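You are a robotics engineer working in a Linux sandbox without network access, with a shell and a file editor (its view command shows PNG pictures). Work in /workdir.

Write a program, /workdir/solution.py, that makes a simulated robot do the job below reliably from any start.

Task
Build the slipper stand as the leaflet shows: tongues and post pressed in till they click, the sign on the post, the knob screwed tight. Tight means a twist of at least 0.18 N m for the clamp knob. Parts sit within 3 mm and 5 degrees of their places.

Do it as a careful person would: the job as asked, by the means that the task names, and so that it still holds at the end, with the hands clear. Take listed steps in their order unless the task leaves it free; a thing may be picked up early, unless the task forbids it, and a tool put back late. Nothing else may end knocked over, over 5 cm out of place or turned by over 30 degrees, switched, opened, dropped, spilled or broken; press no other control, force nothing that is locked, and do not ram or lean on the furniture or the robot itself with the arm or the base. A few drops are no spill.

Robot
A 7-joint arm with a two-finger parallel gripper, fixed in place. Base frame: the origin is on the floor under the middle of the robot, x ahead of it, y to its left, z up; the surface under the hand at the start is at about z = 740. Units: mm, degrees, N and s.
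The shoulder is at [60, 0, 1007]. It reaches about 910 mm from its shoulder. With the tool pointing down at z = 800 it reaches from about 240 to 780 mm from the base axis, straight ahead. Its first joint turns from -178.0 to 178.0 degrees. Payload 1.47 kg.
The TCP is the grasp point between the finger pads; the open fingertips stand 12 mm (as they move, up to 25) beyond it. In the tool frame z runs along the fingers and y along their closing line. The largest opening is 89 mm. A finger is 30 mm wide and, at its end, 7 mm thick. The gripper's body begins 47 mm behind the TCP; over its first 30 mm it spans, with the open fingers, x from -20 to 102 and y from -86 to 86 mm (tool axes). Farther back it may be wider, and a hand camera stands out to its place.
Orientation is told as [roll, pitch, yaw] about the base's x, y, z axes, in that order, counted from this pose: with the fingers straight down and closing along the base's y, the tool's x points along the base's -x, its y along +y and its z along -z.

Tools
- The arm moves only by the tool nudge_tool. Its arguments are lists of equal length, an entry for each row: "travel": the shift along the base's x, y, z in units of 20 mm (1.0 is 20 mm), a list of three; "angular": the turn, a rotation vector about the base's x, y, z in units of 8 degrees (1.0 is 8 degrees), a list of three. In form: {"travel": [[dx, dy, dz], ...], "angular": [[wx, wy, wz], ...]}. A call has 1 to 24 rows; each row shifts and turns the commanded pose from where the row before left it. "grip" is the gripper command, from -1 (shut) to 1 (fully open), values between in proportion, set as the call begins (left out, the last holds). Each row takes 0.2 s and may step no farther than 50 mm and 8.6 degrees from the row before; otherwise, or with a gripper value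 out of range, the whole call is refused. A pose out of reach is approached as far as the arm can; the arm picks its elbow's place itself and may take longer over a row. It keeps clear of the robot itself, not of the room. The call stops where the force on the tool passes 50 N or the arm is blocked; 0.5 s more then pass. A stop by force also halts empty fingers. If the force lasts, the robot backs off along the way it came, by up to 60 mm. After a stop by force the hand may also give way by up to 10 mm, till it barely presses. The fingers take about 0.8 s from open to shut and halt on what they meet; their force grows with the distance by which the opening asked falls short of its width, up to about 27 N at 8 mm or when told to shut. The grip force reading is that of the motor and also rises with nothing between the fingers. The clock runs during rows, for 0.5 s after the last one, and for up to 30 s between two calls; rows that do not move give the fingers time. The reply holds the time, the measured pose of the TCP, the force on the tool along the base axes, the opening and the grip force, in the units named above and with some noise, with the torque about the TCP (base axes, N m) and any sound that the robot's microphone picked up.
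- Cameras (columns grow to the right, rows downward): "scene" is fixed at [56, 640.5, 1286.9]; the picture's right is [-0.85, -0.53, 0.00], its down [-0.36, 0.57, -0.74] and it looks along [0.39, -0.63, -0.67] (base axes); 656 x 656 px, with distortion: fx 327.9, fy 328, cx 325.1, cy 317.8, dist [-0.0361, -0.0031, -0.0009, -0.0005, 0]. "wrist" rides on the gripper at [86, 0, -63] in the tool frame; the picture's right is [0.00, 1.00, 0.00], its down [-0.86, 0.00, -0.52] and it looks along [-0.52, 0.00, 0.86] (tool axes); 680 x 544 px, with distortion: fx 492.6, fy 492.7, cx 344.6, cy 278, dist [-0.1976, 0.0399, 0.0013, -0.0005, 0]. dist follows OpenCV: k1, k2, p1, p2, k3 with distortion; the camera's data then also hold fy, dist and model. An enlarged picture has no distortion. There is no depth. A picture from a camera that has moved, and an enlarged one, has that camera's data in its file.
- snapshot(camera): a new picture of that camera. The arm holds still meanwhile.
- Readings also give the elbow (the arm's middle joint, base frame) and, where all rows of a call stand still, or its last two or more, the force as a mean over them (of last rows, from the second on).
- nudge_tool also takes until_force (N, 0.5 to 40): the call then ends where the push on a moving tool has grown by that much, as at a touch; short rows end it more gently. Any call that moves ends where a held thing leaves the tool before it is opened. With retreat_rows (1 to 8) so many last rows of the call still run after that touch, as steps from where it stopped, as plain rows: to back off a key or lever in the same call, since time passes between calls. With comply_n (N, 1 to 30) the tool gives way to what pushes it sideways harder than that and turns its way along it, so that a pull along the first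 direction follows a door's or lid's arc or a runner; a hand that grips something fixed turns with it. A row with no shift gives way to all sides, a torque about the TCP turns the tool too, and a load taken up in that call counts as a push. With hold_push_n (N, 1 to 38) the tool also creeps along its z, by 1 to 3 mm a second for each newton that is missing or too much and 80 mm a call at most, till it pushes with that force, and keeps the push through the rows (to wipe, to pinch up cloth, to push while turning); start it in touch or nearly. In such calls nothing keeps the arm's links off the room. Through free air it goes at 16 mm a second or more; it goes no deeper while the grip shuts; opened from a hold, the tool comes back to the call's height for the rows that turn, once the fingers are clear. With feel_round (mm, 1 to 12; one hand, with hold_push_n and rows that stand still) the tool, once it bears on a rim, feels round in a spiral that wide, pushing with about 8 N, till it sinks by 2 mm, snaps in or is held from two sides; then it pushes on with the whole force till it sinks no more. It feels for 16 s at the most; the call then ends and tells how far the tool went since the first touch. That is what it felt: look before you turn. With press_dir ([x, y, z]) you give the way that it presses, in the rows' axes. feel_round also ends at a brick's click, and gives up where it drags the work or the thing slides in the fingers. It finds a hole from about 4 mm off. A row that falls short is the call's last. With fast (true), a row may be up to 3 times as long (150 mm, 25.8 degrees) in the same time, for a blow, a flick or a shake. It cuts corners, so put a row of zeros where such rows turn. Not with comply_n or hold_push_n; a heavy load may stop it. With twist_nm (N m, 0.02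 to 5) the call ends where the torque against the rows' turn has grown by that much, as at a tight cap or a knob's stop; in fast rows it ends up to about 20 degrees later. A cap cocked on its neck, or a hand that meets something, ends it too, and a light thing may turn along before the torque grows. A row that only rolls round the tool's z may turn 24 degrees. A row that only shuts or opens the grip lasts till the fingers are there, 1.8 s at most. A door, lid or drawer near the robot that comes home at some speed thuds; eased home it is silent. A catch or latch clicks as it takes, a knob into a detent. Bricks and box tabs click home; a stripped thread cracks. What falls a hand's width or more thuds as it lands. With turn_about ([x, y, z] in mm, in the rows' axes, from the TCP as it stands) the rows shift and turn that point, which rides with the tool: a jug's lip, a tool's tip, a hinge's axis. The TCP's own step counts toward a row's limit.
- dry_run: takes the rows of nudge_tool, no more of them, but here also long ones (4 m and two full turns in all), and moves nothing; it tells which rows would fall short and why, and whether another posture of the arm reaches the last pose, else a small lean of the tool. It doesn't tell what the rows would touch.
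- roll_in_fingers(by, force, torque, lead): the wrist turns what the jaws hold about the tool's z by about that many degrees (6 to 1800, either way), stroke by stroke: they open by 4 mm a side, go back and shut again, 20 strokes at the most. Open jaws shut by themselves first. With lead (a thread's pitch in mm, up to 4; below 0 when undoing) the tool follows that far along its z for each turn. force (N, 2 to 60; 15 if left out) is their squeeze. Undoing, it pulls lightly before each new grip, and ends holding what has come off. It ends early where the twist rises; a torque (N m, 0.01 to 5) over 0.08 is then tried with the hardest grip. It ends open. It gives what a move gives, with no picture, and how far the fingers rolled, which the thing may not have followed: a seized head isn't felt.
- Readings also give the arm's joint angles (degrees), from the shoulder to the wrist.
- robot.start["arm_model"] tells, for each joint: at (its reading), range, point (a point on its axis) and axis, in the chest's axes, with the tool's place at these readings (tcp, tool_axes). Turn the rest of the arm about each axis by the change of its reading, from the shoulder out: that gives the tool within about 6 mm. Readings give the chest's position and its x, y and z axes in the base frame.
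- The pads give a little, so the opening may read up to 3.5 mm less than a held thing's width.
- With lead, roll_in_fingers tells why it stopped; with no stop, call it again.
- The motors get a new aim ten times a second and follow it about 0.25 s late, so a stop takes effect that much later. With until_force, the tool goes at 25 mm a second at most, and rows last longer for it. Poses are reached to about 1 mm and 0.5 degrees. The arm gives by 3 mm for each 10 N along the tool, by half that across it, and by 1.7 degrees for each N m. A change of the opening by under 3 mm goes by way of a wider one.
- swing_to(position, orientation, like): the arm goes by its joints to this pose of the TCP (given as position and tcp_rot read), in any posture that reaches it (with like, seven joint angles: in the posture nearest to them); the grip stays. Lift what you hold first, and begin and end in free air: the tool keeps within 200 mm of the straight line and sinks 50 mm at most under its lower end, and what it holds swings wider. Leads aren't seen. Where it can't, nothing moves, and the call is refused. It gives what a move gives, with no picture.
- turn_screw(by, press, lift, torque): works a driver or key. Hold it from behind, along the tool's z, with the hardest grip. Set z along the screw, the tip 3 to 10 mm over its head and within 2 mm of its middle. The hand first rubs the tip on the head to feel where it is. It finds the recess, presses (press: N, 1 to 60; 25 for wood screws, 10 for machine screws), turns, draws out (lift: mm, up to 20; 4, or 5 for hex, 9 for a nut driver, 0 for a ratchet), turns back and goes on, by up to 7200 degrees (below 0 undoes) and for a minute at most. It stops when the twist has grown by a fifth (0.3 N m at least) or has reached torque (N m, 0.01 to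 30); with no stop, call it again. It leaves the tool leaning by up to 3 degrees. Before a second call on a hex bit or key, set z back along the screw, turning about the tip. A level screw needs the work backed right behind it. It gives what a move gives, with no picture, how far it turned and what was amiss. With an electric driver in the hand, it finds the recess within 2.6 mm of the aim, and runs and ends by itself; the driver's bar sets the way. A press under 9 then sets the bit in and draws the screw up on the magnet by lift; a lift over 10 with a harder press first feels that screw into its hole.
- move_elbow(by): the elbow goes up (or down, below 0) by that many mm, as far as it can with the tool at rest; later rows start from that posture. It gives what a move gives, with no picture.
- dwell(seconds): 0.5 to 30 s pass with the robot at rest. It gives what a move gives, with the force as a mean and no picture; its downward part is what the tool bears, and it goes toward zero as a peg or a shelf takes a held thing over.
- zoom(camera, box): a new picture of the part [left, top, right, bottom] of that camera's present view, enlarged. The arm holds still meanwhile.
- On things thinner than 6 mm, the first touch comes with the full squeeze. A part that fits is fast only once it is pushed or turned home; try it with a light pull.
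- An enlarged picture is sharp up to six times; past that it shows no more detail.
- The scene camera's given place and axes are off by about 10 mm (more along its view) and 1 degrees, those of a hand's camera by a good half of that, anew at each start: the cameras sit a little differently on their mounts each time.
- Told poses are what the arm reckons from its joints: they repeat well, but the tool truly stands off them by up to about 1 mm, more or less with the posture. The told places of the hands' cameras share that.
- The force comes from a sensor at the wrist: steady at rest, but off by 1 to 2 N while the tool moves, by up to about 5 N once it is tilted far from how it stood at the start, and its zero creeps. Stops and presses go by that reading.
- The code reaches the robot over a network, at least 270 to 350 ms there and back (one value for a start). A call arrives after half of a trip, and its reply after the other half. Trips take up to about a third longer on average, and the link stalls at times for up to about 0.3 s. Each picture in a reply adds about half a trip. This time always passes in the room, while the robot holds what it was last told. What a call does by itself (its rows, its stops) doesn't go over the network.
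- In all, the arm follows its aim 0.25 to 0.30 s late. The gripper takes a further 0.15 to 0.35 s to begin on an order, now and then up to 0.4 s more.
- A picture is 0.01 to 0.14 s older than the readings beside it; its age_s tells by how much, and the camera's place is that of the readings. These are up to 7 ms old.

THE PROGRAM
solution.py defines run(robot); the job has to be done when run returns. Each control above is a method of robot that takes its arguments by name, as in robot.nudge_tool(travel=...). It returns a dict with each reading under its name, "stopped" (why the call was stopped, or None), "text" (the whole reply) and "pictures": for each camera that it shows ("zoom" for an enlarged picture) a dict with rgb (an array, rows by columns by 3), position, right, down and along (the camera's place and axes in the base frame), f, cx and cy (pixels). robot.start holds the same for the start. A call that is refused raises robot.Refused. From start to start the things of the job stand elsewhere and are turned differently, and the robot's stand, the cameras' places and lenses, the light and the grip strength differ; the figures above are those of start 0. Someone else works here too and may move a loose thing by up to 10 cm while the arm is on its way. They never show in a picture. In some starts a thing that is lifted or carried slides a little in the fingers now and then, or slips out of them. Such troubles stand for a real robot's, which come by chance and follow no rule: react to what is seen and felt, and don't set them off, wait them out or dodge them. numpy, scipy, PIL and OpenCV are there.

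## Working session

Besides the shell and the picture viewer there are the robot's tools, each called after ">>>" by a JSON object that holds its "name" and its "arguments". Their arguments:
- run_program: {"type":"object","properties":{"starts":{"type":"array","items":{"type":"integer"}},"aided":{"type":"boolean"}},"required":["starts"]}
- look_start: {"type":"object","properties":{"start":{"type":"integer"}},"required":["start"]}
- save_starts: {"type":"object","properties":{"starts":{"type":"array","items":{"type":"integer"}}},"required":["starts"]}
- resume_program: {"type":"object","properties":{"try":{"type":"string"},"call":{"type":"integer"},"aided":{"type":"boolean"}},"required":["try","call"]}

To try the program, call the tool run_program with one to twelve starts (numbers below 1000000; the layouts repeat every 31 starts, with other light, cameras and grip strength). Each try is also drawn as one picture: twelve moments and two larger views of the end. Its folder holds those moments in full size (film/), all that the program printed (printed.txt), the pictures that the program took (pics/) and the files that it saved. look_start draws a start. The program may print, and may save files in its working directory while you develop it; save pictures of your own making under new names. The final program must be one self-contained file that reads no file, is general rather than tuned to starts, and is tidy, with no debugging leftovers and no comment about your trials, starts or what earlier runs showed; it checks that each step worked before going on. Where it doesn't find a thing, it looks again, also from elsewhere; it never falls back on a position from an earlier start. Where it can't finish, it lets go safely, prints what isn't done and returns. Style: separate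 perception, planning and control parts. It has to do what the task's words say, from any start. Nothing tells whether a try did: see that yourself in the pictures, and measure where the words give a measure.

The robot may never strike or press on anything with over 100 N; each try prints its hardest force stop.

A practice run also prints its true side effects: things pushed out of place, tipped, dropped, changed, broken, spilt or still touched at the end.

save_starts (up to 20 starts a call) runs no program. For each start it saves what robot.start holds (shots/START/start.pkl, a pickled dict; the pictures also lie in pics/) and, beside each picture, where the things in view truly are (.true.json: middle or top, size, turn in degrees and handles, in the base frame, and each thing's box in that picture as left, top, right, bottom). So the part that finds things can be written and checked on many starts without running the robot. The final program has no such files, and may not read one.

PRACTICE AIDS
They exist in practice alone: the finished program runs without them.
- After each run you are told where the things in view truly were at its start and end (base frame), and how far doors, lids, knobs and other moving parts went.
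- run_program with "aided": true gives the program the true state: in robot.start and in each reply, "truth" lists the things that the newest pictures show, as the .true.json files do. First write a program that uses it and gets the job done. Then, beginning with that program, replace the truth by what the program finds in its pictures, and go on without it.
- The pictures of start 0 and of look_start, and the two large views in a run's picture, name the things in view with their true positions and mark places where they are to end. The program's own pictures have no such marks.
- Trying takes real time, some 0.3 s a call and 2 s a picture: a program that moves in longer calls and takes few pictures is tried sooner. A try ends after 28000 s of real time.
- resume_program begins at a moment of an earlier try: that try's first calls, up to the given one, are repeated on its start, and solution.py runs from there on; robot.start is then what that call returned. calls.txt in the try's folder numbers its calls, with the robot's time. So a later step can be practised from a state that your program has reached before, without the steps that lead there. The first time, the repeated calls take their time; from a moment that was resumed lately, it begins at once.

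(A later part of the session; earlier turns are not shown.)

```bash
cd /workdir; cat src/10_models* src/30_world*
```

```text
"""Builds the slipper stand: long tongues, post, short tongues, sign, clamp knob.

Perception  finds the parts by colour in the hand camera's pictures and fits their outlines.
Planning    chooses grips, spots for regripping and clear paths over a height map of the table.
Control     moves the arm and the fingers.
The job     takes the leaflet's steps in order and checks each one.

Units are mm, degrees and N. A pose is a 4 x 4 matrix in the robot's base frame.
"""
import collections
import contextlib
import copy
import functools
import itertools

import cv2
import numpy as np
from scipy.spatial import ConvexHull
from scipy.spatial.transform import Rotation, Slerp


# ======================================================================================
# Geometry and the shapes of the kit
# ======================================================================================

X, Y, Z = np.eye(3)
UP = Z
PAINTS = TABLE, WHITE, WOOD, PINK, BLUE, RED, OTHER, GREY, DARK = range(9)


def make_pose(axes=np.eye(3), origin=(0, 0, 0)):
    pose = np.eye(4)
    pose[:3, :3], pose[:3, 3] = axes, origin
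    return pose


def shift(x=0.0, y=0.0, z=0.0):
    return make_pose(origin=(x, y, z))


def turn(axis, angle):
    return make_pose(Rotation.from_euler(axis, angle, degrees=True).as_matrix())


def twist(step, about=np.zeros(3)):
    """The motion that turns by step[3:] (radians) about a point, then shifts by step[:3]."""
    axes = Rotation.from_rotvec(step[3:]).as_matrix()
    return make_pose(axes, about - axes @ about + step[:3])


def inverse(pose):
    return make_pose(pose[:3, :3].T, -pose[:3, :3].T @ pose[:3, 3])


def transform(pose, points):
    return np.asarray(points, float) @ pose[:3, :3].T + pose[:3, 3]


def unit(vectors):
    return vectors / (np.linalg.norm(vectors, axis=-1, keepdims=True) + 1e-12)


def bearing(vector):
    return np.degrees(np.arctan2(vector[1], vector[0]))


def gap(one, other, point=(0, 0, 0)):
    """How far a point moves, and by what angle, from one pose to another."""
    angle = Rotation.from_matrix(one[:3, :3].T @ other[:3, :3]).magnitude()
    return np.linalg.norm(transform(one, point) - transform(other, point)), np.degrees(angle)


def nearest_axis(direction):
    best = np.abs(direction).argmax()
    return np.eye(3)[best] * np.sign(direction[best])


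def box(x, y, z):
    """Corners of a box; a side is given as its two ends or as a size centred on zero."""
    sides = [side if np.ndim(side) else (-side / 2, side / 2) for side in (x, y, z)]
    return np.array(list(itertools.product(*sides)), float)


def prism(radius, z, sides):
    angles = (np.arange(sides) + 0.5) * 2 * np.pi / sides
    return np.array([[radius * np.cos(a), radius * np.sin(a), h] for a in angles for h in z])


def spread(start, end, spacing):
    """Evenly spaced points along a line, clear of its ends."""
    count = max(1, int(np.linalg.norm(end - start) / spacing))
    return start + np.outer((np.arange(count) + 0.5) / count, end - start)


class Solid:
    """A convex piece with points along its edges and the two face normals at each."""

    def __init__(self, corners, paints=(), bevel=0.0, spacing=3.0):
        self.corners, self.paints, self.bevel = corners, paints, bevel
        hull = ConvexHull(corners)
        self.planes = np.unique(hull.equations.round(6), axis=0)
        rows = []
        for face, neighbours in enumerate(hull.neighbors):
            for other in neighbours[neighbours > face]:
                normals = hull.equations[[face, other], :3]
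                if normals[0] @ normals[1] < 0.9999:
                    start, end = corners[np.intersect1d(hull.simplices[face], hull.simplices[other])]
                    rows += [[point, unit(end - start), *normals] for point in spread(start, end, spacing)]
        self.edges = np.array(rows)

    def outline(self, eye):
        """Points of the silhouette as seen from eye, with their outward normals."""
        point, along, left, right = self.edges.transpose(1, 0, 2)
        sight = eye - point
        keep = (sight * left).sum(1) * (sight * right).sum(1) < 0
        corner = ((left + right) / (1 + (left * right).sum(1))[:, None])[keep]
        out = unit(np.cross(along[keep], sight[keep]))
        jut = (out * corner).sum(1, keepdims=True)
        out = out * np.sign(jut)
        return point[keep] - self.bevel * (np.abs(jut) - 1) * out, along[keep], out

    def crossings(self, eye, points, margin=0.0):
        """Where the rays from eye to points enter and leave this piece, grown by margin; 1 is at the points."""
        at_eye = self.planes[:, :3] @ eye + self.planes[:, 3] - margin
        slope = (points - eye) @ self.planes[:, :3].T
        crossing = -at_eye / np.where(np.abs(slope) < 1e-9, 1e-9, slope)
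        return np.where(slope < 0, crossing, 0).max(1), np.where(slope >= 0, crossing, np.inf).min(1)

    def hides(self, eye, points, margin):
        enters, leaves = self.crossings(eye, points, margin)
        return enters < np.minimum(leaves, 1)


class Mark:
    """A rectangle on a face that looks along +-z or +-y: a socket's mouth or a label."""

    def __init__(self, centre, size, normal, paints):
        self.paints, self.normal = paints, np.array(normal, float)
        first = np.array([1.0, 0.0, 0.0])
        second = np.cross(self.normal, first)
        self.corners = np.array([np.add(centre, a * first * size[0] / 2 + b * second * size[1] / 2)
                                 for a, b in ((-1, -1), (1, -1), (1, 1), (-1, 1))])
        rows = []
        for start, end in zip(self.corners, np.roll(self.corners, -1, axis=0)):
            along = unit(end - start)
            rows += [[point, along, np.cross(along, self.normal)]
                     for point in spread(start + along, end - along, 2.0 if max(size) < 50 else 4.0)]
        self.edges = np.array(rows)

    def outline(self, eye):
        sight = unit(eye - self.corners.mean(0))
        return self.edges[:len(self.edges) if sight @ self.normal > 0.2 else 0].transpose(1, 0, 2)


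class Shape:
    """A part. Its x runs across it and its z points up once it is mounted.

    It looks alike when turned about z by period. Its rests are the ways to lay it down: the first is the
    one it is mounted from, and each of the others is a step away from an earlier one. Its inks are the
    paints that it has on its marks alone.
    """

    def __init__(self, name, solids, rests, marks=(), inks=(), period=180):
        self.name, self.solids, self.marks, self.inks = name, solids, marks, inks
        self.paints = solids[0].paints
        self.corners = np.vstack([solid.corners for solid in solids])
        self.size = np.ptp(self.corners, axis=0)
        self.middle = self.corners.min(0) + self.size / 2
        self.edge_points = np.vstack([solid.edges[:, 0] for solid in solids])
        self.skin = np.vstack([self.corners, self.edge_points[::3]])
        self.rests, self.alike = rests, [turn('z', angle) for angle in range(0, 360, period)]


def tongue_shape(name, paint, length, width, tenon):
    radius, foot = width / 2, tenon / 2 + 4
    half = [(foot, TENON), (radius, TENON + 0.55 * (length - TENON))]
    half += [(radius * np.cos(a), length - radius + radius * np.sin(a)) for a in np.radians(range(0, 91, 15))]
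    blade = np.unique(np.round([[side * x, y, z] for x, z in half for side in (-1, 1) for y in (-6, 6)], 6), axis=0)
    solids = [Solid(blade, (paint,), 1.2), Solid(box(tenon, 12, (0, TENON)), (WOOD,), 1.2, 2.0)]
    return Shape(name, solids, rests=(FLAT, *TOPPLING, ON_EDGE))


TENON = 16.0
UPRIGHT, INVERTED, FLAT, ON_EDGE = np.eye(4), turn('x', 180), turn('x', -90), turn('y', 90)
TOPPLING = [FLAT @ turn('z', lean) for lean in (38, -38)]

LONG_SOCKETS = [(-66.0, 42.0), (66.0, 42.0)]
SHORT_SOCKETS = [(-66.0, -42.0), (66.0, -42.0)]
BASE = Shape('base', [Solid(box(240, 150, (-26, 0)), (WOOD, PINK), 1.2, 5.0)], rests=(UPRIGHT,), marks=[
    Mark((0, -64, 0), (200, 14), UP, (PINK, WHITE)),
    Mark((0, 0, -0.5), (18.8, 12.8), UP, (DARK,)),
    *[Mark((x, y, -0.5), (30.8, 12.8), UP, (DARK,)) for x, y in LONG_SOCKETS],
    *[Mark((x, y, -0.5), (20.8, 12.8), UP, (DARK,)) for x, y in SHORT_SOCKETS]])
LONG = tongue_shape('long tongue', BLUE, 181.0, 52.0, 30.0)
SHORT = tongue_shape('short tongue', PINK, 131.0, 44.0, 20.0)
POST = Shape('post', rests=(FLAT, *TOPPLING, ON_EDGE), solids=[
    Solid(box(24, 18, (TENON, 206)), (WOOD,), 1.2),
    Solid(box(18, 12, (0, TENON)), (WOOD,), 1.2, 2.0),
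    Solid(box(14, 10, (206, 239)), (WOOD,), 0.3, 2.0),
    Solid(prism(2.9, (239, 253), 12))])
SIGN = Shape('sign', rests=(UPRIGHT, ON_EDGE, FLAT, INVERTED), inks=(RED, PINK),
             solids=[Solid(box(110, 24, (0, 36)), (WHITE, GREY, RED, PINK), 1.0)],
             marks=[Mark((0, 0, 35.5), (15, 11), UP, (DARK,)), Mark((0, 0, 0.5), (15, 11), -UP, (DARK,)),
                    Mark((0, 12, 18), (110, 36), Y, ()), Mark((0, -12, 18), (110, 36), -Y, ())])
KNOB = Shape('knob', rests=(UPRIGHT, FLAT, INVERTED), period=30, solids=[
    Solid(np.vstack([prism(15.4, (15.5, 26.5), 12), prism(13.9, (14, 28), 12)]), (DARK, GREY), 0.0, 2.0),
    Solid(prism(11.0, (0, 14), 24), (DARK, GREY), 1.2, 2.0)])

ORDER, PLUGS = (LONG, LONG, POST, SHORT, SHORT, SIGN, KNOB), (LONG, POST, SHORT)
SIGN_ON_POST, KNOB_ON_POST = shift(z=206), shift(z=242)
SEATS = [shift(x, y, -TENON) for x, y in (*LONG_SOCKETS, (0, 0), *SHORT_SOCKETS)]
SEATS += [SEATS[2] @ SIGN_ON_POST, SEATS[2] @ KNOB_ON_POST]
THREAD_LENGTH, THREAD_PITCH, TIGHT = 6.0, 1.0, 0.25


def resting(shape, rest, level):
    """The shape in one of its rests, its middle over the origin and its length along x."""
    spans = np.ptp(transform(rest, shape.corners), axis=0)
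    pose = turn('z', 90 if spans[1] > spans[0] + 5 else 0) @ rest
    middle = transform(pose, shape.middle)
    return shift(-middle[0], -middle[1], level - transform(pose, shape.corners)[:, 2].min()) @ pose


def laid_flat(shape, pose, level):
    """The pose that a part settles into when it is let go at this pose."""
    down = max((turned[:3, :3] @ nearest_axis(-turned[2, :3]) for turned in pose @ np.array(shape.alike)), key=lambda d: -d[2])
    pose = twist(np.r_[0, 0, 0, Rotation.align_vectors([-UP], [down])[0].as_rotvec()], transform(pose, shape.middle)) @ pose
    return shift(z=level - transform(pose, shape.corners)[:, 2].min()) @ pose


# ======================================================================================
# The hand
# ======================================================================================

FULL_OPENING = 88.8
CAMERA_IN_TOOL = make_pose(np.column_stack([[0, 1, 0], [-0.8557, 0, -0.5175], [-0.5175, 0, 0.8557]]), (86, 0, -63))


def fingertip(opening):
    """How far the fingertips stand beyond the TCP: they swing out as they shut."""
    return np.sqrt(55.0 ** 2 - (opening / 2 - 9) ** 2) - 29.9


def finger_boxes(opening):
    """Both fingers, from tip to knuckle, as boxes in the tool frame."""
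    steps = [(30, 0, 7, 0, 16), (30, 0, 14, 16, 36), (28, -1, 23, 36, 52), (16, 5, 34, 48, 62), (14, 10, 43, 60, 92)]
    tip, half = fingertip(opening), opening / 2
    return [box(width, (side * (half + inner), side * (half + outer)), (tip - high, tip - low))
            for side in (-1, 1) for width, inner, outer, low, high in steps]


def palm_boxes():
    """The gripper's body, the box on its back and the camera with its bracket."""
    return [box(44, 100, (-75, -47)), box(60, 108, (-110, -75)), box(78, 108, (-155, -110)),
            box((-60, -30), 42, (-130, -78)), box((72, 112), 32, (-92, -52)), box((35, 85), 14, (-128, -82))]
class Part:
    """One piece of the kit: lying at a pose, held, mounted at a seat on the base, or lost since its last pose."""

    def __init__(self, shape):
        self.shape, self.pose, self.seat, self.last_pose = shape, None, None, None
        self.vain_searches = 0

    def lose(self, last_pose):
        self.pose, self.seat, self.last_pose = None, None, last_pose


class World:
    """What the pictures have shown: the base, the parts, which cells of the table are free, and which were not at first."""

    CELL, CORNER, CELLS = 2.0, np.array([100.0, -860.0]), (480, 860)
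    UNSEEN, FREE, HIDDEN, TAKEN = range(4)

    def __init__(self, level):
        self.level = level
        self.base = None
        self.parts = [Part(shape) for shape in ORDER]
        self.cells = np.full(self.CELLS, self.UNSEEN, np.uint8)
        self.clutter = np.ones(self.CELLS, bool)

    def pose_of(self, part):
        return part.pose if part.seat is None else self.base @ part.seat

    def mounted(self, shape):
        return [part for part in self.parts if part.shape is shape and part.seat is not None]

    def loose(self, shape):
        return [part for part in self.parts if part.shape is shape and part.seat is None]

    def free_seats(self, shape):
        """Where a part of this shape may go, in each of the turns that look alike."""
        if shape in (SIGN, KNOB):
            seats = [post.seat @ (SIGN_ON_POST if shape is SIGN else KNOB_ON_POST) for post in self.mounted(POST)]
        else:
            seats = [seat for seat, owner in zip(SEATS, ORDER)
                     if owner is shape and all(gap(seat, part.seat)[0] > 5 for part in self.mounted(shape))]
        return [seat @ alike for seat in seats for alike in shape.alike]

    def seat_at(self, shape, pose, distance, angle):
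        """The free seat that a part at this pose is so near to, or None."""
        for seat in self.free_seats(shape):
            if np.less(gap(self.base @ seat, pose), (distance, angle)).all():
                return seat
        return None

    def things(self, but=()):
        """Shapes and poses of the base and of all parts whose place is known."""
        known = [(BASE, self.base)] if self.base is not None and BASE not in but else []
        return known + [(part.shape, self.pose_of(part)) for part in self.parts
                        if part not in but and self.pose_of(part) is not None]

    def just_before(self, part):
        """The world as it will be when a part's turn has come, and that part's double in it."""
        later = copy.copy(self)
        later.parts = [copy.copy(other) for other in self.parts]
        double = later.parts[self.parts.index(part)]
        for other, seat in zip(later.parts, SEATS):
            if other is not double and ORDER.index(other.shape) <= ORDER.index(part.shape):
                other.pose, other.seat = None, seat
        return later, double

    def index(self, points):
        cell = ((points[..., :2] - self.CORNER) / self.CELL + 0.5).astype(int)
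        return np.clip(cell[..., 0], 0, self.CELLS[0] - 1), np.clip(cell[..., 1], 0, self.CELLS[1] - 1)

    def map_table(self, views, in_hand=()):
        """A cell is free if any view shows the table there, and taken if they show a strange thing."""
        grid = np.dstack([*(np.indices(self.CELLS) * self.CELL + self.CORNER[:, None, None]),
                          np.full(self.CELLS, self.level)])
        free, strange, hidden = np.zeros((3, *self.CELLS), bool)
        for view in views:
            pixels, depth = view.project(grid)
            sorts = np.where(view.labels == TABLE, self.FREE, self.TAKEN).astype(np.uint8)
            sorts[view.cover(self.things(), 9) & (view.labels != TABLE)] = self.HIDDEN
            sorts[~view.usable | view.cover(in_hand, 25)] = self.UNSEEN
            steep = np.linalg.norm(grid[..., :2] - view.eye[:2], axis=2) < 1.3 * (view.eye[2] - self.level)
            seen = sample(sorts, pixels, cv2.INTER_NEAREST) * (steep & (depth > 20))
            free |= seen == self.FREE
            strange |= seen == self.TAKEN
            hidden |= seen == self.HIDDEN
        strange_wide = cv2.morphologyEx((strange & ~free).astype(np.uint8), cv2.MORPH_OPEN, disc(2)) > 0
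        self.cells[(hidden | strange) & (self.cells == self.UNSEEN)] = self.HIDDEN
        self.cells[hidden & grow(self.covered(), 8)] = self.HIDDEN
        self.cells[strange_wide] = self.TAKEN
        self.cells[free] = self.FREE

    def blocked(self):
        return np.isin(self.cells, (self.UNSEEN, self.TAKEN))

    def large(self, cells):
        """Those of the cells that hang together over more ground than a part could cover."""
        _, numbers, stats, _ = cv2.connectedComponentsWithStats(cells.astype(np.uint8), connectivity=4)
        return cells & (stats[:, cv2.CC_STAT_AREA] * self.CELL ** 2 > 12000)[numbers]

    def note_clutter(self):
        """Notes the ground that doesn't belong to the kit; while a part is missing, a small thing may be that part."""
        complete = all(part.pose is not None for part in self.parts)
        self.clutter = self.blocked() if complete else self.large(self.blocked())

    def plan(self, corners):
        """The cells under a convex body."""
        cells, patch = (corners[:, 1::-1] - self.CORNER[::-1]) / self.CELL, np.zeros(self.CELLS, np.uint8)
        return cv2.fillConvexPoly(patch, cv2.convexHull((cells * 8).astype(np.int32)), 1, shift=3) > 0

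    def stamp(self, heights, things):
        """Raises a height map to the tops of things."""
        for shape, pose in things:
            for solid in shape.solids:
                corners, planes = transform(pose, solid.corners), solid.planes @ inverse(pose)
                patch, roofs = np.nonzero(self.plan(corners)), planes[planes[:, 2] > 0.2]
                tops = -((np.transpose(patch) * self.CELL + self.CORNER) @ roofs[:, :2].T + roofs[:, 3]) / roofs[:, 2]
                heights[patch] = np.maximum(heights[patch], tops.min(1, initial=corners[:, 2].max()))
        return heights

    def covered(self, but=()):
        """The cells under the base and the parts."""
        return self.stamp(np.zeros(self.CELLS, np.float32), self.things(but)) > 0

    def ground(self):
        """The top of what a fallen part can lie on: the table, the base with its sockets and the other loose parts."""
        things = self.things(but=[part for part in self.parts if part.seat is not None])
        ground = self.stamp(np.full(self.CELLS, self.level, np.float32), things)
        for socket in BASE.marks[1:]:
            ground[self.plan(transform(self.base, socket.corners))] = self.base[2, 3] - TENON
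        return cv2.erode(ground, disc(1))

    def heights(self, but=()):
        """The top of whatever stands on each cell.

        Small strange things count as low. Large clutter and unseen ground count as rising steeply away
        from the robot, as a leaning leaflet does.
        """
        blocked = self.blocked()
        large, rows = self.large(blocked & self.clutter), np.arange(self.CELLS[0])[:, None]
        last_open = np.maximum.accumulate(np.where(large, -1, rows), axis=0)
        rise = np.where(last_open < 0, 0, 1.6 * self.CELL * (rows - last_open))
        rise[:, large.all(0)] = 450
        heights = (self.level + blocked * 30 + np.minimum(rise, 450)).astype(np.float32)
        return self.stamp(heights, self.things(but))

    def room(self, but=()):
        """For each cell, how far it lies within bare table; below zero, how far outside."""
        bare = ~(self.covered(but) | self.blocked())
        within, outside = (cv2.distanceTransform(cells.astype(np.uint8), cv2.DIST_L2, 5) for cells in (bare, ~bare))
        return (within - outside) * self.CELL
```

```bash
cd /workdir; cat src/40_planning*
```

```text
# ======================================================================================
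# Planning
# ======================================================================================

TOOL_DOWN = make_pose(np.diag([-1.0, 1.0, -1.0]))
TILTS, RELEASE = (0, -15, 15, -30, 30, -45, 45, -58, 58, -70, 70), 16.0
LEANS = {LONG: (16,), SHORT: (16,), POST: (8, 16), SIGN: (16,), KNOB: (16, 30)}
APPROACH = {LONG: 51.0, SHORT: 51.0, POST: 51.0, SIGN: 62.0, KNOB: 38.0}
# For each slant of the hand, how far from its tenon a part is held.
STATIONS = {LONG: {48: 122, 60: 122}, SHORT: {48: 94, 54: 94, 60: 94}, POST: {48: 120, 54: 140, 60: 158}}


class Kinematics:
    """The arm's chain, solved for many poses at once. Joint angles are in radians."""

    LOW = np.radians([-160, -60, -125, 20, -165, -80, -168])
    HIGH = np.radians([160, 85, 125, 168, 165, 160, 168])
    IDLE_STEPS = np.array([0, -0.06, 0.06, -0.2, 0.2])

    def __init__(self, start):
        model = start['arm_model']
        chest = make_pose(np.array(start['chest axes'], float).T, start['chest position'])
        self.zero = np.radians(model['at'])
        self.points = transform(chest, model['point'])
        self.axes = unit(np.array(model['axis']) @ chest[:3, :3].T)
        self.tool = chest @ make_pose(Rotation.from_matrix(np.array(model['tool_axes']).T).as_matrix(), model['tcp'])
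        self.cross = np.array([np.cross(np.eye(3), axis) for axis in self.axes])

    def forward(self, joints):
        """Tool poses, and a point and the axis of each joint."""
        angles = np.atleast_2d(joints) - self.zero
        sin, versin = np.sin(angles)[..., None, None], 1 - np.cos(angles)[..., None, None]
        turned, moved = np.tile(np.eye(3), (len(angles), 1, 1)), np.zeros((len(angles), 3))
        points, axes = np.empty((2, len(angles), 7, 3))
        for j, cross in enumerate(self.cross):
            points[:, j], axes[:, j] = turned @ self.points[j] + moved, turned @ self.axes[j]
            turned = turned @ (np.eye(3) + sin[:, j] * cross + versin[:, j] * (cross @ cross))
            moved = points[:, j] - turned @ self.points[j]
        poses = np.tile(np.eye(4), (len(angles), 1, 1))
        poses[:, :3, :3], poses[:, :3, 3] = turned @ self.tool[:3, :3], turned @ self.tool[:3, 3] + moved
        return poses, points, axes

    def converge(self, poses, joints, rounds=28, ease=True):
        """Joints near the given ones that reach the poses, and which of them do.

        With ease, the one motion that leaves the tool where it is goes to lessen the strain. Without,
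        the joints go as they do when the tool moves in a straight line.
        """
        joints = np.array(joints, float)
        idle = np.tile([0.5, 0.1, -0.7, 0.0, 0.4, 0.1, -0.2], (len(joints), 1))[..., None]
        for round_ in range(rounds):
            now, points, axes = self.forward(joints)
            spin = Rotation.from_matrix(poses[:, :3, :3] @ now[:, :3, :3].transpose(0, 2, 1)).as_rotvec()
            error = np.hstack([(poses[:, :3, 3] - now[:, :3, 3]) / 300, spin])[..., None]
            columns = np.concatenate([np.cross(axes, now[:, None, :3, 3] - points) / 300, axes], axis=2)
            for again in (False, True):
                rows = columns.transpose(0, 2, 1)
                steps = columns @ np.linalg.solve(rows @ columns + 1e-3 * np.eye(6), np.concatenate([error, rows @ idle], axis=2))
                step = steps[..., 0]
                if not again:
                    idle = unit(idle[..., 0] - steps[..., 1])[..., None]
                    columns[((joints <= self.LOW) & (step < 0)) | ((joints >= self.HIGH) & (step > 0))] = 0
            joints += step * np.minimum(1, (0.6 if ease else 0.1) / (np.abs(step).max(1, keepdims=True) + 1e-9))
            if ease and 3 < round_ < rounds - 5:
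                trials = joints + self.IDLE_STEPS[:, None, None] * idle[..., 0]
                joints = trials[self.strain(trials).argmin(0), np.arange(len(joints))]
            joints = np.clip(joints, self.LOW, self.HIGH)
        return joints, np.linalg.norm(error, axis=(1, 2)) < 2e-3

    def solutions(self, poses, near=None):
        """Several postures for each pose and their costs; the cost is infinite for a miss."""
        azimuth = np.arctan2(poses[:, 1, 3], poses[:, 0, 3] - self.points[0, 0])
        seeds = np.radians([[0, 20, 0, 100, roll, pitch, spin] for spin in (-110, 0, 110)
                            for roll, pitch in ((-60, 60), (60, 60), (0, -20))]
                           + [[-60 * side, 30, 60 * side, 130, 70 * side, -30, 100 * side] for side in (-1, 1)])
        seeds = seeds + azimuth[:, None, None] * np.eye(7)[0]
        joints, reached = self.converge(np.repeat(poses, seeds.shape[1], axis=0), seeds.reshape(-1, 7))
        cost = np.where(reached, self.strain(joints) + (0 if near is None else self.effort(joints, near)), np.inf)
        return joints.reshape(seeds.shape), cost.reshape(seeds.shape[:2])

    def solve(self, pose, near):
        """The best posture for a pose, or None."""
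        (joints,), (cost,) = self.solutions(pose[None], near)
        return joints[cost.argmin()] if np.isfinite(cost.min()) else None

    def adapt(self, pose, joints):
        """The posture for a pose that is nearest to the given one, or None."""
        (adapted,), (reached,) = self.converge(pose[None], [joints], ease=False)
        return adapted if reached else None

    @staticmethod
    def strain(joints):
        """How awkward postures are: near a limit, stretched, folded, with the elbow out or the wrist straight.

        With a straight wrist two of its joints are in line, and the arm cannot hold the tool steady.
        """
        _, lift, swivel, bend, roll, pitch, spin = np.moveaxis(np.degrees(joints), -1, 0)
        over = np.array([(np.abs(spin) - 120) / 25, (np.abs(roll) - 70) / 45, (60 - bend) / 18, (bend - 145) / 12,
                         (32 - np.abs(pitch)) / 8, -pitch / 70, (pitch - 120) / 20, (-25 - lift) / 20,
                         np.abs(swivel) / 80, np.abs(lift * np.sin(np.radians(swivel))) / 22])
        return (np.maximum(over, 0) ** 2).sum(0)

    @staticmethod
    def effort(joints, others):
        return 0.15 * (np.abs(joints - others) * (2.5, 1.5, 1, 1, 1, 1, 1)).sum(-1)


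def box_skin(corners, spacing):
    """Points along the edges of a box."""
    low, high = corners.min(0), corners.max(0)
    ticks = [np.linspace(a, b, int(np.ceil((b - a) / spacing)) + 1) for a, b in zip(low, high)]
    grid = np.array(list(itertools.product(*ticks)))
    return grid[(np.isclose(grid, low) | np.isclose(grid, high)).sum(1) >= 2]


PALM_SKIN = np.vstack([box_skin(corners, 11) for corners in palm_boxes()])


@functools.cache
def finger_skin(opening):
    return np.vstack([box_skin(corners, 6) for corners in finger_boxes(opening)])


def hand_skin(*openings):
    """Points on the hand, with the fingers at each of these openings."""
    return np.vstack([PALM_SKIN] + [finger_skin(round(min(opening, FULL_OPENING))) for opening in openings])


def way_out(tool):
    """The most upward direction in which the fingers slide off what is between them."""
    return unit(UP - tool[:3, 1] * tool[2, 1])


class Obstacles:
    """The height map grown by margins, for checking the hand and the arm against it.

    Below the eaves, which is the underside of the mounted sign, a second map holds that leaves the sign out.
    """

    BALL = np.vstack([[0, 0, -1], *[[r * np.cos(a), r * np.sin(a), -np.sqrt(1 - r * r)]
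                                    for r in (0.7, 1.0) for a in np.arange(8) * np.pi / 4]])

    def __init__(self, world, but, sideways, above, slack):
        signs = world.mounted(SIGN)
        maps = [world.heights(but)] + [world.heights([*but, sign]) for sign in signs]
        self.world, self.robot_radius = world, 150 - 3 * slack
        self.eaves = world.pose_of(signs[0])[2, 3] - sideways if signs else -np.inf
        self.near = np.array([cv2.dilate(heights, disc(sideways / world.CELL)) + above for heights in maps])
        self.far = cv2.dilate(maps[0], disc((16 - slack) / world.CELL)) + 10 - slack

    def hand_depths(self, poses, skin):
        """How deep each point of the hand is in something, at each pose."""
        points = skin @ poses[:, :3, :3].transpose(0, 2, 1) + poses[:, None, :3, 3]
        in_robot = self.robot_radius - np.hypot(points[..., 0] - 60, points[..., 1])
        tops = self.near[((points[..., 2] < self.eaves).astype(int), *self.world.index(points))]
        return np.maximum(tops - points[..., 2], in_robot)

    def arm_depths(self, poses, points):
        flange = poses[:, :3, 3] - poses[:, :3, 2] * 170
        wrist = poses[:, :3, 3] - poses[:, :3, 2] * 250
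        forearm = [points[:, 4] + (points[:, 3] - points[:, 4]) * k for k in (0, 0.2, 0.4, 0.6, 0.8)]
        balls = [(flange, 48), ((flange + wrist) / 2, 48), (wrist, 55)] + [(centre, 75) for centre in forearm]
        skin = np.concatenate([centre[:, None] + radius * self.BALL for centre, radius in balls], axis=1)
        return self.far[self.world.index(skin)] - skin[..., 2]

    def hand_clear(self, poses, skin):
        clear = (self.hand_depths(poses, skin[::8]) < 0).all(1)
        clear[clear] = (self.hand_depths(poses[clear], skin) < 0).all(1)
        return clear

    def arm_clear(self, poses, points):
        return (self.arm_depths(poses, points) < 0).all(1)


class Grip:
    """Where the tool sits on a part, and how wide the part is there.

    onset turns the part into the pose that it has once the fingers are shut: it may come to lie square to
    the pads, and it may count as one of the turns that look alike.
    """

    def __init__(self, pose, width, cost, onset):
        self.pose, self.width, self.cost, self.onset = pose, width, cost, onset
        self.opening, self.joints = width + 20, None

    def on(self, part_pose):
        return part_pose @ self.onset @ self.pose


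def make_grip(shape, alike, down, across, tilt, station, depth, cost=0.0, lean=0.0):
    """A grip from above, in the part's axes, or None if the hand doesn't fit there or would squeeze the part out.

    The fingers close along across and are tilted about it; their lowest edge is at station along the
    part and at depth under its top. With a lean, the hand rolls about the part's length.
    """
    along = np.cross(across, down)
    z = down * np.cos(np.radians(tilt)) + along * np.sin(np.radians(tilt))
    axes = np.column_stack([np.cross(across, z), across, z])
    lowest = across * (shape.middle @ across) + along * station + down * ((shape.corners @ down).min() + depth)
    tips = lowest + 15 * axes[:, 0] * np.sign(tilt)
    x, y, beyond = ((shape.edge_points - tips) @ axes).T
    between, around = (y[(np.abs(x) < 15.5 + more) & (beyond < more)] for more in (0, 6))
    if len(between) < 8 or np.ptp(between) < max(9, np.ptp(around) - 3):
        return None
    pose = make_pose(axes, tips - fingertip(np.ptp(between)) * z)
    if (np.abs(transform(pose, PALM_SKIN) - shape.middle) < shape.size / 2 + 3).all(1).any():
        return None
    return Grip(pose, np.ptp(between), cost, alike @ twist(np.r_[0, 0, 0, along * np.radians(lean)], shape.middle))


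def mounting_grips(shape):
    """The grips in which a part can be mounted.

    Tongues and post are held aslant, so that the hand is aslant too once they stand upright and the
    camera looks at their tenon. Sign and knob are held straight from above.
    """
    if shape not in PLUGS:
        return [make_grip(shape, alike, -Z, Y, 0, 0, 22 if shape is SIGN else 18) for alike in shape.alike]
    depth = min(shape.size[1] - 1.0, 16.0)
    return [make_grip(shape, alike, Y, -X, slant, -station, depth, (slant - 48) / 10)
            for slant, station in STATIONS[shape].items() for alike in shape.alike]


def carrying_grips(shape, pose):
    """Grips for moving a part from where it lies or leans to a better place."""
    sides = [X, Z] if shape is KNOB else [axis for axis in (X, Y, Z) if shape.size @ axis < 60]
    leans = [0, *LEANS[shape], *np.negative(LEANS[shape])]
    best = Z * STATIONS[shape][48] if shape in PLUGS else shape.middle
    grips = []
    for alike, side, down in itertools.product(shape.alike, sides, (X, Y, Z, -X, -Y, -Z)):
        uprightness = -(pose @ alike)[2, :3] @ down
        if side @ down or uprightness < 0.5:
            continue
        height = abs(shape.size @ down)
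        depths = [(min(height - 1, 22), 0.0), (min(height / 2 + 1, 11), 1.5)]
        for across in (side, -side):
            along = np.cross(across, down)
            length = abs(shape.size @ along)
            stride = min(25.0, length / 5)
            offsets = [k * stride for k in range(-5, 6) if abs((best - shape.middle) @ along + k * stride) < length / 2 - 3]
            for tilt, offset, (depth, shallow), lean in itertools.product(TILTS, offsets, depths, leans):
                cost = abs(offset) / stride / 2 + (tilt / 40) ** 2 + shallow + abs(lean) / 6 + 4 * (1 - uprightness)
                if not (lean and (shallow or abs(tilt) > 30)):
                    grips.append(make_grip(shape, alike, down, across, tilt, best @ along + offset, depth - 0.3 * abs(lean), cost, lean))
    return [grip for grip in grips if grip]


def release_height(shape, rest, in_hand, width):
    """How far over the table a part must be let go, so that the opening hand stays clear; infinite if too far."""
    tool = resting(shape, rest, 0.0) @ inverse(in_hand)
    height = max(0.0, 0.3 - transform(tool, hand_skin(width, width + RELEASE))[:, 2].min())
    toppling = any(rest is other for other in TOPPLING)
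    return height if tool[2, 2] < -0.45 and height < (12 if toppling else 4) else np.inf


# A part is taken with a grip; to be regripped it is laid at spot, with the arm at joints.
Move = collections.namedtuple('Move', 'part grip spot joints cost')
# The shut hand goes from start along way, pressing on a part's top to drag it or else pushing it from behind.
Stroke = collections.namedtuple('Stroke', 'part start way pressing joints cost')


@functools.cache
def shut_hands():
    """Tool poses at all slants, the steepest first, with the lowest bit of the shut fingertips at the origin."""
    slants = [np.eye(4)] + [turn('z', azimuth) @ turn('y', slant) for slant in (18, 34, 48, 60, 70) for azimuth in range(0, 360, 20)]
    poses = np.array([slant @ turn('z', spin) @ TOOL_DOWN for slant in slants for spin in range(0, 360, 45)])
    for pose in poses:
        tips = transform(pose, box(30, 14, (fingertip(0), fingertip(0))))
        pose[:3, 3] = -tips[tips[:, 2] < tips[:, 2].min() + 1].mean(0)
    return poses


class Planner:
    """Chooses postures, grips, spots and paths that keep clear of all that is known."""

    def __init__(self, kinematics, world):
        self.kinematics, self.world = kinematics, world
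        self.shunned = []

    def obstacles(self, but=(), sideways=2.0, above=0.2, slack=0.0):
        return Obstacles(self.world, but, sideways, above, slack)
< truncated lines 282-327 >
...n(part.pose)
            way = np.array([shift(*(back * way_out(tool))) @ tool for back in (0, 20, 45)])
            for play, penalty in ((26, 0.0), (16, 0.4), (9, 1.2)) if tool[2, 2] < -0.3 else ():
                if obstacles.hand_clear(way, hand_skin(grip.width, grip.width + play)).all():
                    grip.opening = grip.width + play
                    yield grip.cost + penalty + 3 * self.failures(tool), grip
                    break

    def rank_grips(self, part, grips, near, ignoring=()):
        """The best dozen of the grips that can be taken on a part, each with its cost."""
        obstacles, ranked = self.obstacles(but=[part, *ignoring]), []
        clear = self._clear_grips(part, grips, obstacles)
        while len(ranked) < 12 and (batch := list(itertools.islice(clear, 60))):
            joints, costs = self.postures([grip.on(part.pose) for _, grip in batch], obstacles, PALM_SKIN, near, leaving=[45 * UP])
            for (cost, grip), posture, strain in zip(batch, joints, costs):
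                if np.isfinite(strain):
                    grip.joints = posture
                    ranked.append((cost + strain, grip))
        return sorted(ranked, key=lambda entry: entry[0])[:12]

    def spots(self, part, rest, origin, berth):
        """Poses on bare table, with costs: roomy ones near origin and the base are the cheapest."""
        room = self.world.room(but=[part])
        lying = resting(part.shape, rest, self.world.level)
        places = np.array([turn('z', azimuth) @ shift(radius) for radius in range(370, 700, 30) for azimuth in range(-56, 57, 4)])
        detour = sum(np.linalg.norm(places[:, :2, 3] - end[:2], axis=1) for end in (origin, self.world.base[:3, 3])) / 250
        spots = []
        for heading in range(0, 360, 20):
            poses = places @ turn('z', heading) @ lying
            outline = part.shape.skin @ poses[:, :3, :3].transpose(0, 2, 1) + poses[:, None, :3, 3]
            margin = room[self.world.index(outline)].min(1)
            cost = detour + np.maximum(0, berth - margin) / 25 + 2 * (np.abs(places[:, 0, 3] - 520) / 200) ** 2
            best = [i for i in np.argsort(cost) if margin[i] > 18][:22:2]
            spots += [(poses[i], cost[i]) for i in best]
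        return np.array([pose for pose, _ in spots]).reshape(-1, 4, 4), np.array([cost for _, cost in spots])

    def taking(self, part, near):
        """The next move towards mounting a part, or None."""
        finals = self.final_grips(part.shape)
        moves = [Move(part, grip, None, None, cost) for cost, grip in self.rank_grips(part, finals, near)[:1]]
        if not moves or moves[0].cost > min(grip.cost for grip in finals) + 4:
            moves.append(self.relay(part, near, finals, self.obstacles(but=[part], sideways=8.0)))
        return min(filter(None, moves), key=lambda move: move.cost, default=None)

    def clearing(self, part, near):
        """A move that takes a loose neighbour out of the way of a part, or None."""
        grips = carrying_grips(part.shape, part.pose)
        neighbours = [other for other in self.world.parts if other is not part and other.pose is not None]
        for other in () if self.rank_grips(part, grips, near) else neighbours:
            if self.rank_grips(part, grips, near, ignoring=[other]):
                move = self.relay(other, near, self.final_grips(other.shape), self.obstacles([other], 8.0), berth=110)
                if move:
                    return move
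        return None

    def relay(self, part, near, finals, obstacles_then, berth=55):
        """A move to a spot at which one of the final grips can be taken, else to one in the next best rest, or None."""
        shape, grips = part.shape, carrying_grips(part.shape, part.pose)
        for rank, rest in enumerate(shape.rests if finals else ()):
            heights = {grip: release_height(shape, rest, inverse(grip.pose), grip.width) for grip in grips}
            picks = self.rank_grips(part, [grip for grip in grips if np.isfinite(heights[grip])], near)
            if not picks:
                continue
            poses, costs = self.spots(part, rest, transform(part.pose, shape.middle), 130 if rank else berth)
            if rank == 0 and len(poses):
                skin = hand_skin(finals[0].width, finals[0].width + 26)
                costs += np.min([grip.cost + self.postures(poses @ grip.onset @ grip.pose, obstacles_then, skin, leaving=[60 * UP])[1]
                                 for grip in finals[::1 + len(finals) // 6]], axis=0)
            move = self._carry(part, [(cost + heights[grip] / 4, grip, heights[grip]) for cost, grip in picks], poses, costs + 10 * rank)
            if move:
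                return move
        return None

    def _carry(self, part, picks, spots, costs):
        """The cheapest pair of a grip and a spot, as a move, or None."""
        order = [i for i in np.argsort(costs)[:60] if np.isfinite(costs[i])]
        obstacles, best = self.obstacles(but=[part], sideways=8.0), None
        for cost, grip, height in picks if order else ():
            if best is None or cost + costs[order[0]] < best.cost:
                skin = hand_skin(grip.width, grip.width + RELEASE)
                joints, placing = self.postures(shift(z=height) @ spots[order] @ grip.pose, obstacles, skin, grip.joints, leaving=[45 * UP])
                total = cost + costs[order] + placing
                if total.min() < (best.cost if best else np.inf):
                    best = Move(part, grip, spots[order[total.argmin()]], joints[total.argmin()], total.min())
        return best

    def _escapes(self, part):
        """Level shifts that take a part towards open table within reach, each with what it gains or leads on to."""
        shape, world = part.shape, self.world
        obstacles, room = self.obstacles([part], 0.0, 0.0), np.minimum(world.room([part]), 50)
        core = shape.middle + (shape.skin - shape.middle) * (1 - 7 / shape.size)
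        lengthwise, lengths = bearing(part.pose[:3, shape.size.argmax()]), np.arange(0, 185, 5)
        for heading in np.arange(lengthwise, lengthwise + 360, 20):
            ways = np.outer(lengths, turn('z', heading)[:3, 0])
            points = transform(part.pose, core) + ways[:, None]
            hits = (obstacles.hand_depths(np.array([shift(*way) @ part.pose for way in ways]), core) > 0).sum(1)
            worth = (room[world.index(points)] - np.maximum(np.hypot(points[..., 0], points[..., 1]) - 700, 0)).mean(1)
            gains = np.where(np.maximum.accumulate(hits) > hits[0], -np.inf, worth - worth[0])
            for step in {min(gains.argmax(), most) for most in (6, 12)} - {0, 1}:
                yield ways[step], (gains[step:] * (lengths[step] / lengths[step:]) ** 0.7).max()

    def _touches(self, part):
        """Ways to move a part out with a fingertip: its first place, its way, whether it presses, and the cost."""
        shape, world = part.shape, self.world
        middle, bottom = transform(part.pose, shape.middle), transform(part.pose, shape.corners)[:, 2].min()
        third = part.pose[:3, shape.size.argmax()] * shape.size.max() / 3
        tops = world.stamp(np.zeros(world.CELLS, np.float32), [(shape, part.pose)])
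        flat = np.nonzero((tops > 0) & (cv2.morphologyEx(tops, cv2.MORPH_GRADIENT, disc(2)) < 6))
        flat = np.column_stack([np.transpose(flat) * world.CELL + world.CORNER, tops[flat]])
        for way, gain in self._escapes(part):
            ahead, aside = unit(way), unit(np.cross(way, UP))
            tipping = tops[world.index(flat + np.outer(0.65 * (flat[:, 2] - bottom), ahead))] == 0
            costs = np.abs((flat - middle) @ aside) / 6 + np.abs((flat - middle) @ ahead - 10) / 30 + 5 * tipping
            while costs.min(initial=np.inf) < 7:
                point = flat[costs.argmin()]
                yield point, way, True, costs.min() + 4 * (shape is KNOB) - gain / 8
                costs[np.linalg.norm(flat - point, axis=1) < 16] = np.inf
            for off in (0,) if shape is KNOB else (0, -1, 1):
                line = middle + off * third - np.outer(np.arange(0, 200, 2), ahead)
                behind = line[(tops[world.index(line)] > 0).argmin()]
                for lead, rise in itertools.product((6, 14, 24), (-3, shape.size.min() / 5)):
                    yield behind - lead * ahead + rise * UP, way + lead * ahead, False, 3 * abs(off) + (lead + rise) / 20 - gain / 8

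    def stroke(self, part, near):
        """A stroke of the shut fingertips that takes a part out of a place too tight for a grip, or None."""
        everything, others, skin, strokes = self.obstacles(), self.obstacles([part], 3.0, 1.5), hand_skin(0), []
        for point, way, pressing, cost in sorted(self._touches(part), key=lambda touch: touch[-1]):
            starts = shift(*point) @ shut_hands()
            for offset in [*np.linspace((0, 0, 0), way, 6), 35 * UP, way + 35 * UP]:
                starts = starts[others.hand_clear(shift(*offset) @ starts, skin)]
            starts = starts[everything.hand_clear(shift(z=4 * pressing) @ starts, skin)]
            if not len(starts):
                continue
            starts = starts[::1 + len(starts) // 40]
            joints, costs = self.postures(starts, others, skin, near, leaving=[35 * UP, way])
            costs += cost + 2 * (1 + starts[:, 2, 2]) + [3 * self.failures(start) for start in starts]
            if np.isfinite(costs).any():
                strokes.append(Stroke(part, starts[costs.argmin()], way, pressing, joints[costs.argmin()], costs.min()))
            if len(strokes) >= 10:
                break
        return min(strokes, key=lambda stroke: stroke.cost, default=None)

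    def drop_off(self, part, in_hand, opening, near):
        """A spot where the part can be laid down as it is held now, with the joints for it, or None."""
        obstacles, skin = self.obstacles(but=[part], sideways=8.0), hand_skin(opening, opening + RELEASE)
        for rest, alike in itertools.product(part.shape.rests, part.shape.alike):
            height = release_height(part.shape, rest, in_hand @ inverse(alike), opening)
            if np.isfinite(height):
                poses, costs = self.spots(part, rest, self.kinematics.forward(near)[0][0, :3, 3], 80)
                joints, placing = self.postures(shift(z=height) @ poses @ alike @ inverse(in_hand), obstacles, skin, near, leaving=[45 * UP])
                if np.isfinite(placing).any():
                    best = (costs + placing).argmin()
                    return poses[best] @ alike, joints[best]
        return None

    def outlook(self, target, distance, near, skin, slants=(0, 12, 24), yaws=range(0, 360, 30)):
        """A tool pose from which the camera looks down at target, or None.

        A slant tips the tool towards upright; the first one is the most wanted.
        """
        options = list(itertools.product(yaws, slants))
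        poses = [shift(*target) @ turn('z', yaw) @ turn('y', 31 - slant) @ TOOL_DOWN @ make_pose(CAMERA_IN_TOOL[:3, :3])
                 @ shift(y=15, z=-distance) @ inverse(CAMERA_IN_TOOL) for yaw, slant in options]
        _, cost = self.postures(poses, self.obstacles(sideways=24, above=24), skin, near)
        cost += np.abs([slant - slants[0] for _, slant in options]) / 20
        return poses[cost.argmin()] if np.isfinite(cost.min()) else None

    def _exits(self, pose, joints):
        """Ways up and away from a pose, each as a list of postures that begins with its own."""
        inward = -unit(np.r_[pose[:2, 3], 0])
        offsets = [(up, back) for up in (35, 90, 160, 240, 320) for back in (0, 60, 140, -80)]
        poses = np.array([shift(*(up * UP + back * inward)) @ pose for up, back in offsets])
        solved, reached = self.kinematics.converge(poses, np.tile(joints, (len(poses), 1)), ease=False)
        above = {up: posture for (up, back), posture, ok in zip(offsets, solved, reached) if ok and back == 0}
        exits = [[joints]]
        for (up, back), posture, ok in zip(offsets, solved, reached):
            if ok:
                exits.append([joints] + [above[h] for h in sorted(above) if h < up][:2 if back > 0 else None] + [posture])
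        return exits

    def _sweep(self, postures):
        steps = [np.linspace(a, b, int(np.abs(b - a).max() / 0.02) + 2)[1:] for a, b in zip(postures, postures[1:])]
        return self.kinematics.forward(np.vstack([postures[0], *steps]))

    def _depths(self, postures, obstacles, skin):
        poses, points, _ = self._sweep(postures)
        return np.hstack([obstacles.hand_depths(poses, skin), obstacles.arm_depths(poses, points)])

    def _crossings(self, starts, ends):
        """Routes between two sets of exits: first the direct ones, then those with the arm raised in between."""
        def toil(route):
            postures = np.array(route[0] + route[1][::-1])
            strain = self.kinematics.strain(np.array([route[0][-1], route[1][-1]])).sum()
            return self.kinematics.effort(postures[1:], postures[:-1]).sum() + 0.1 * strain

        routes = sorted(itertools.product(starts, ends), key=toil)
        for start, end in routes:
            yield start, [start[-1], end[-1]], end
        random = np.random.default_rng(0)
        for _ in range(200 if routes else 0):
            start, end = routes[random.integers(len(routes))]
            vias = start[-1] + (end[-1] - start[-1]) * np.sort(random.uniform(-0.4, 1.4, (2, 7)).clip(0, 1), axis=0)
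            vias[:, 1:4] = np.radians([random.uniform(-30, 15), 0, random.uniform(70, 120)])
            yield start, [start[-1], *vias, end[-1]], end

    def path(self, pose, joints, goal, skin, like=None):
        """A way from the present pose to goal that is clear of everything, or None.

        It is given as two lists of postures: those that lead out into the open, and those that lead on from there.
        """
        tight = self.obstacles(sideways=0.0, above=-2.0, slack=12.0)
        goal_joints = None if like is None else self.kinematics.adapt(goal, like)
        if goal_joints is None:
            (goal_joints,), (cost,) = self.postures([goal], tight, skin, joints)
            if not np.isfinite(cost):
                return None

        def leads_out(way):
            depths = self._depths(way, tight, skin)
            return (depths < np.maximum(depths[0], 0) + 1).all()

        exits = [list(filter(leads_out, ways)) for ways in (self._exits(pose, joints), self._exits(goal, goal_joints))]
        for margin, slack in ((22.0, 0.0), (8.0, 6.0)):
            wide = self.obstacles(sideways=margin, above=margin, slack=slack)
            starts, ends = ([way for way in ways if self._depths(way[-1:], wide, skin).max() < 0] for ways in exits)
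            for start, across, end in self._crossings(starts, ends):
                if self._depths(across, wide, skin).max() < 0:
                    return start, across + end[-2::-1]
        return None
```

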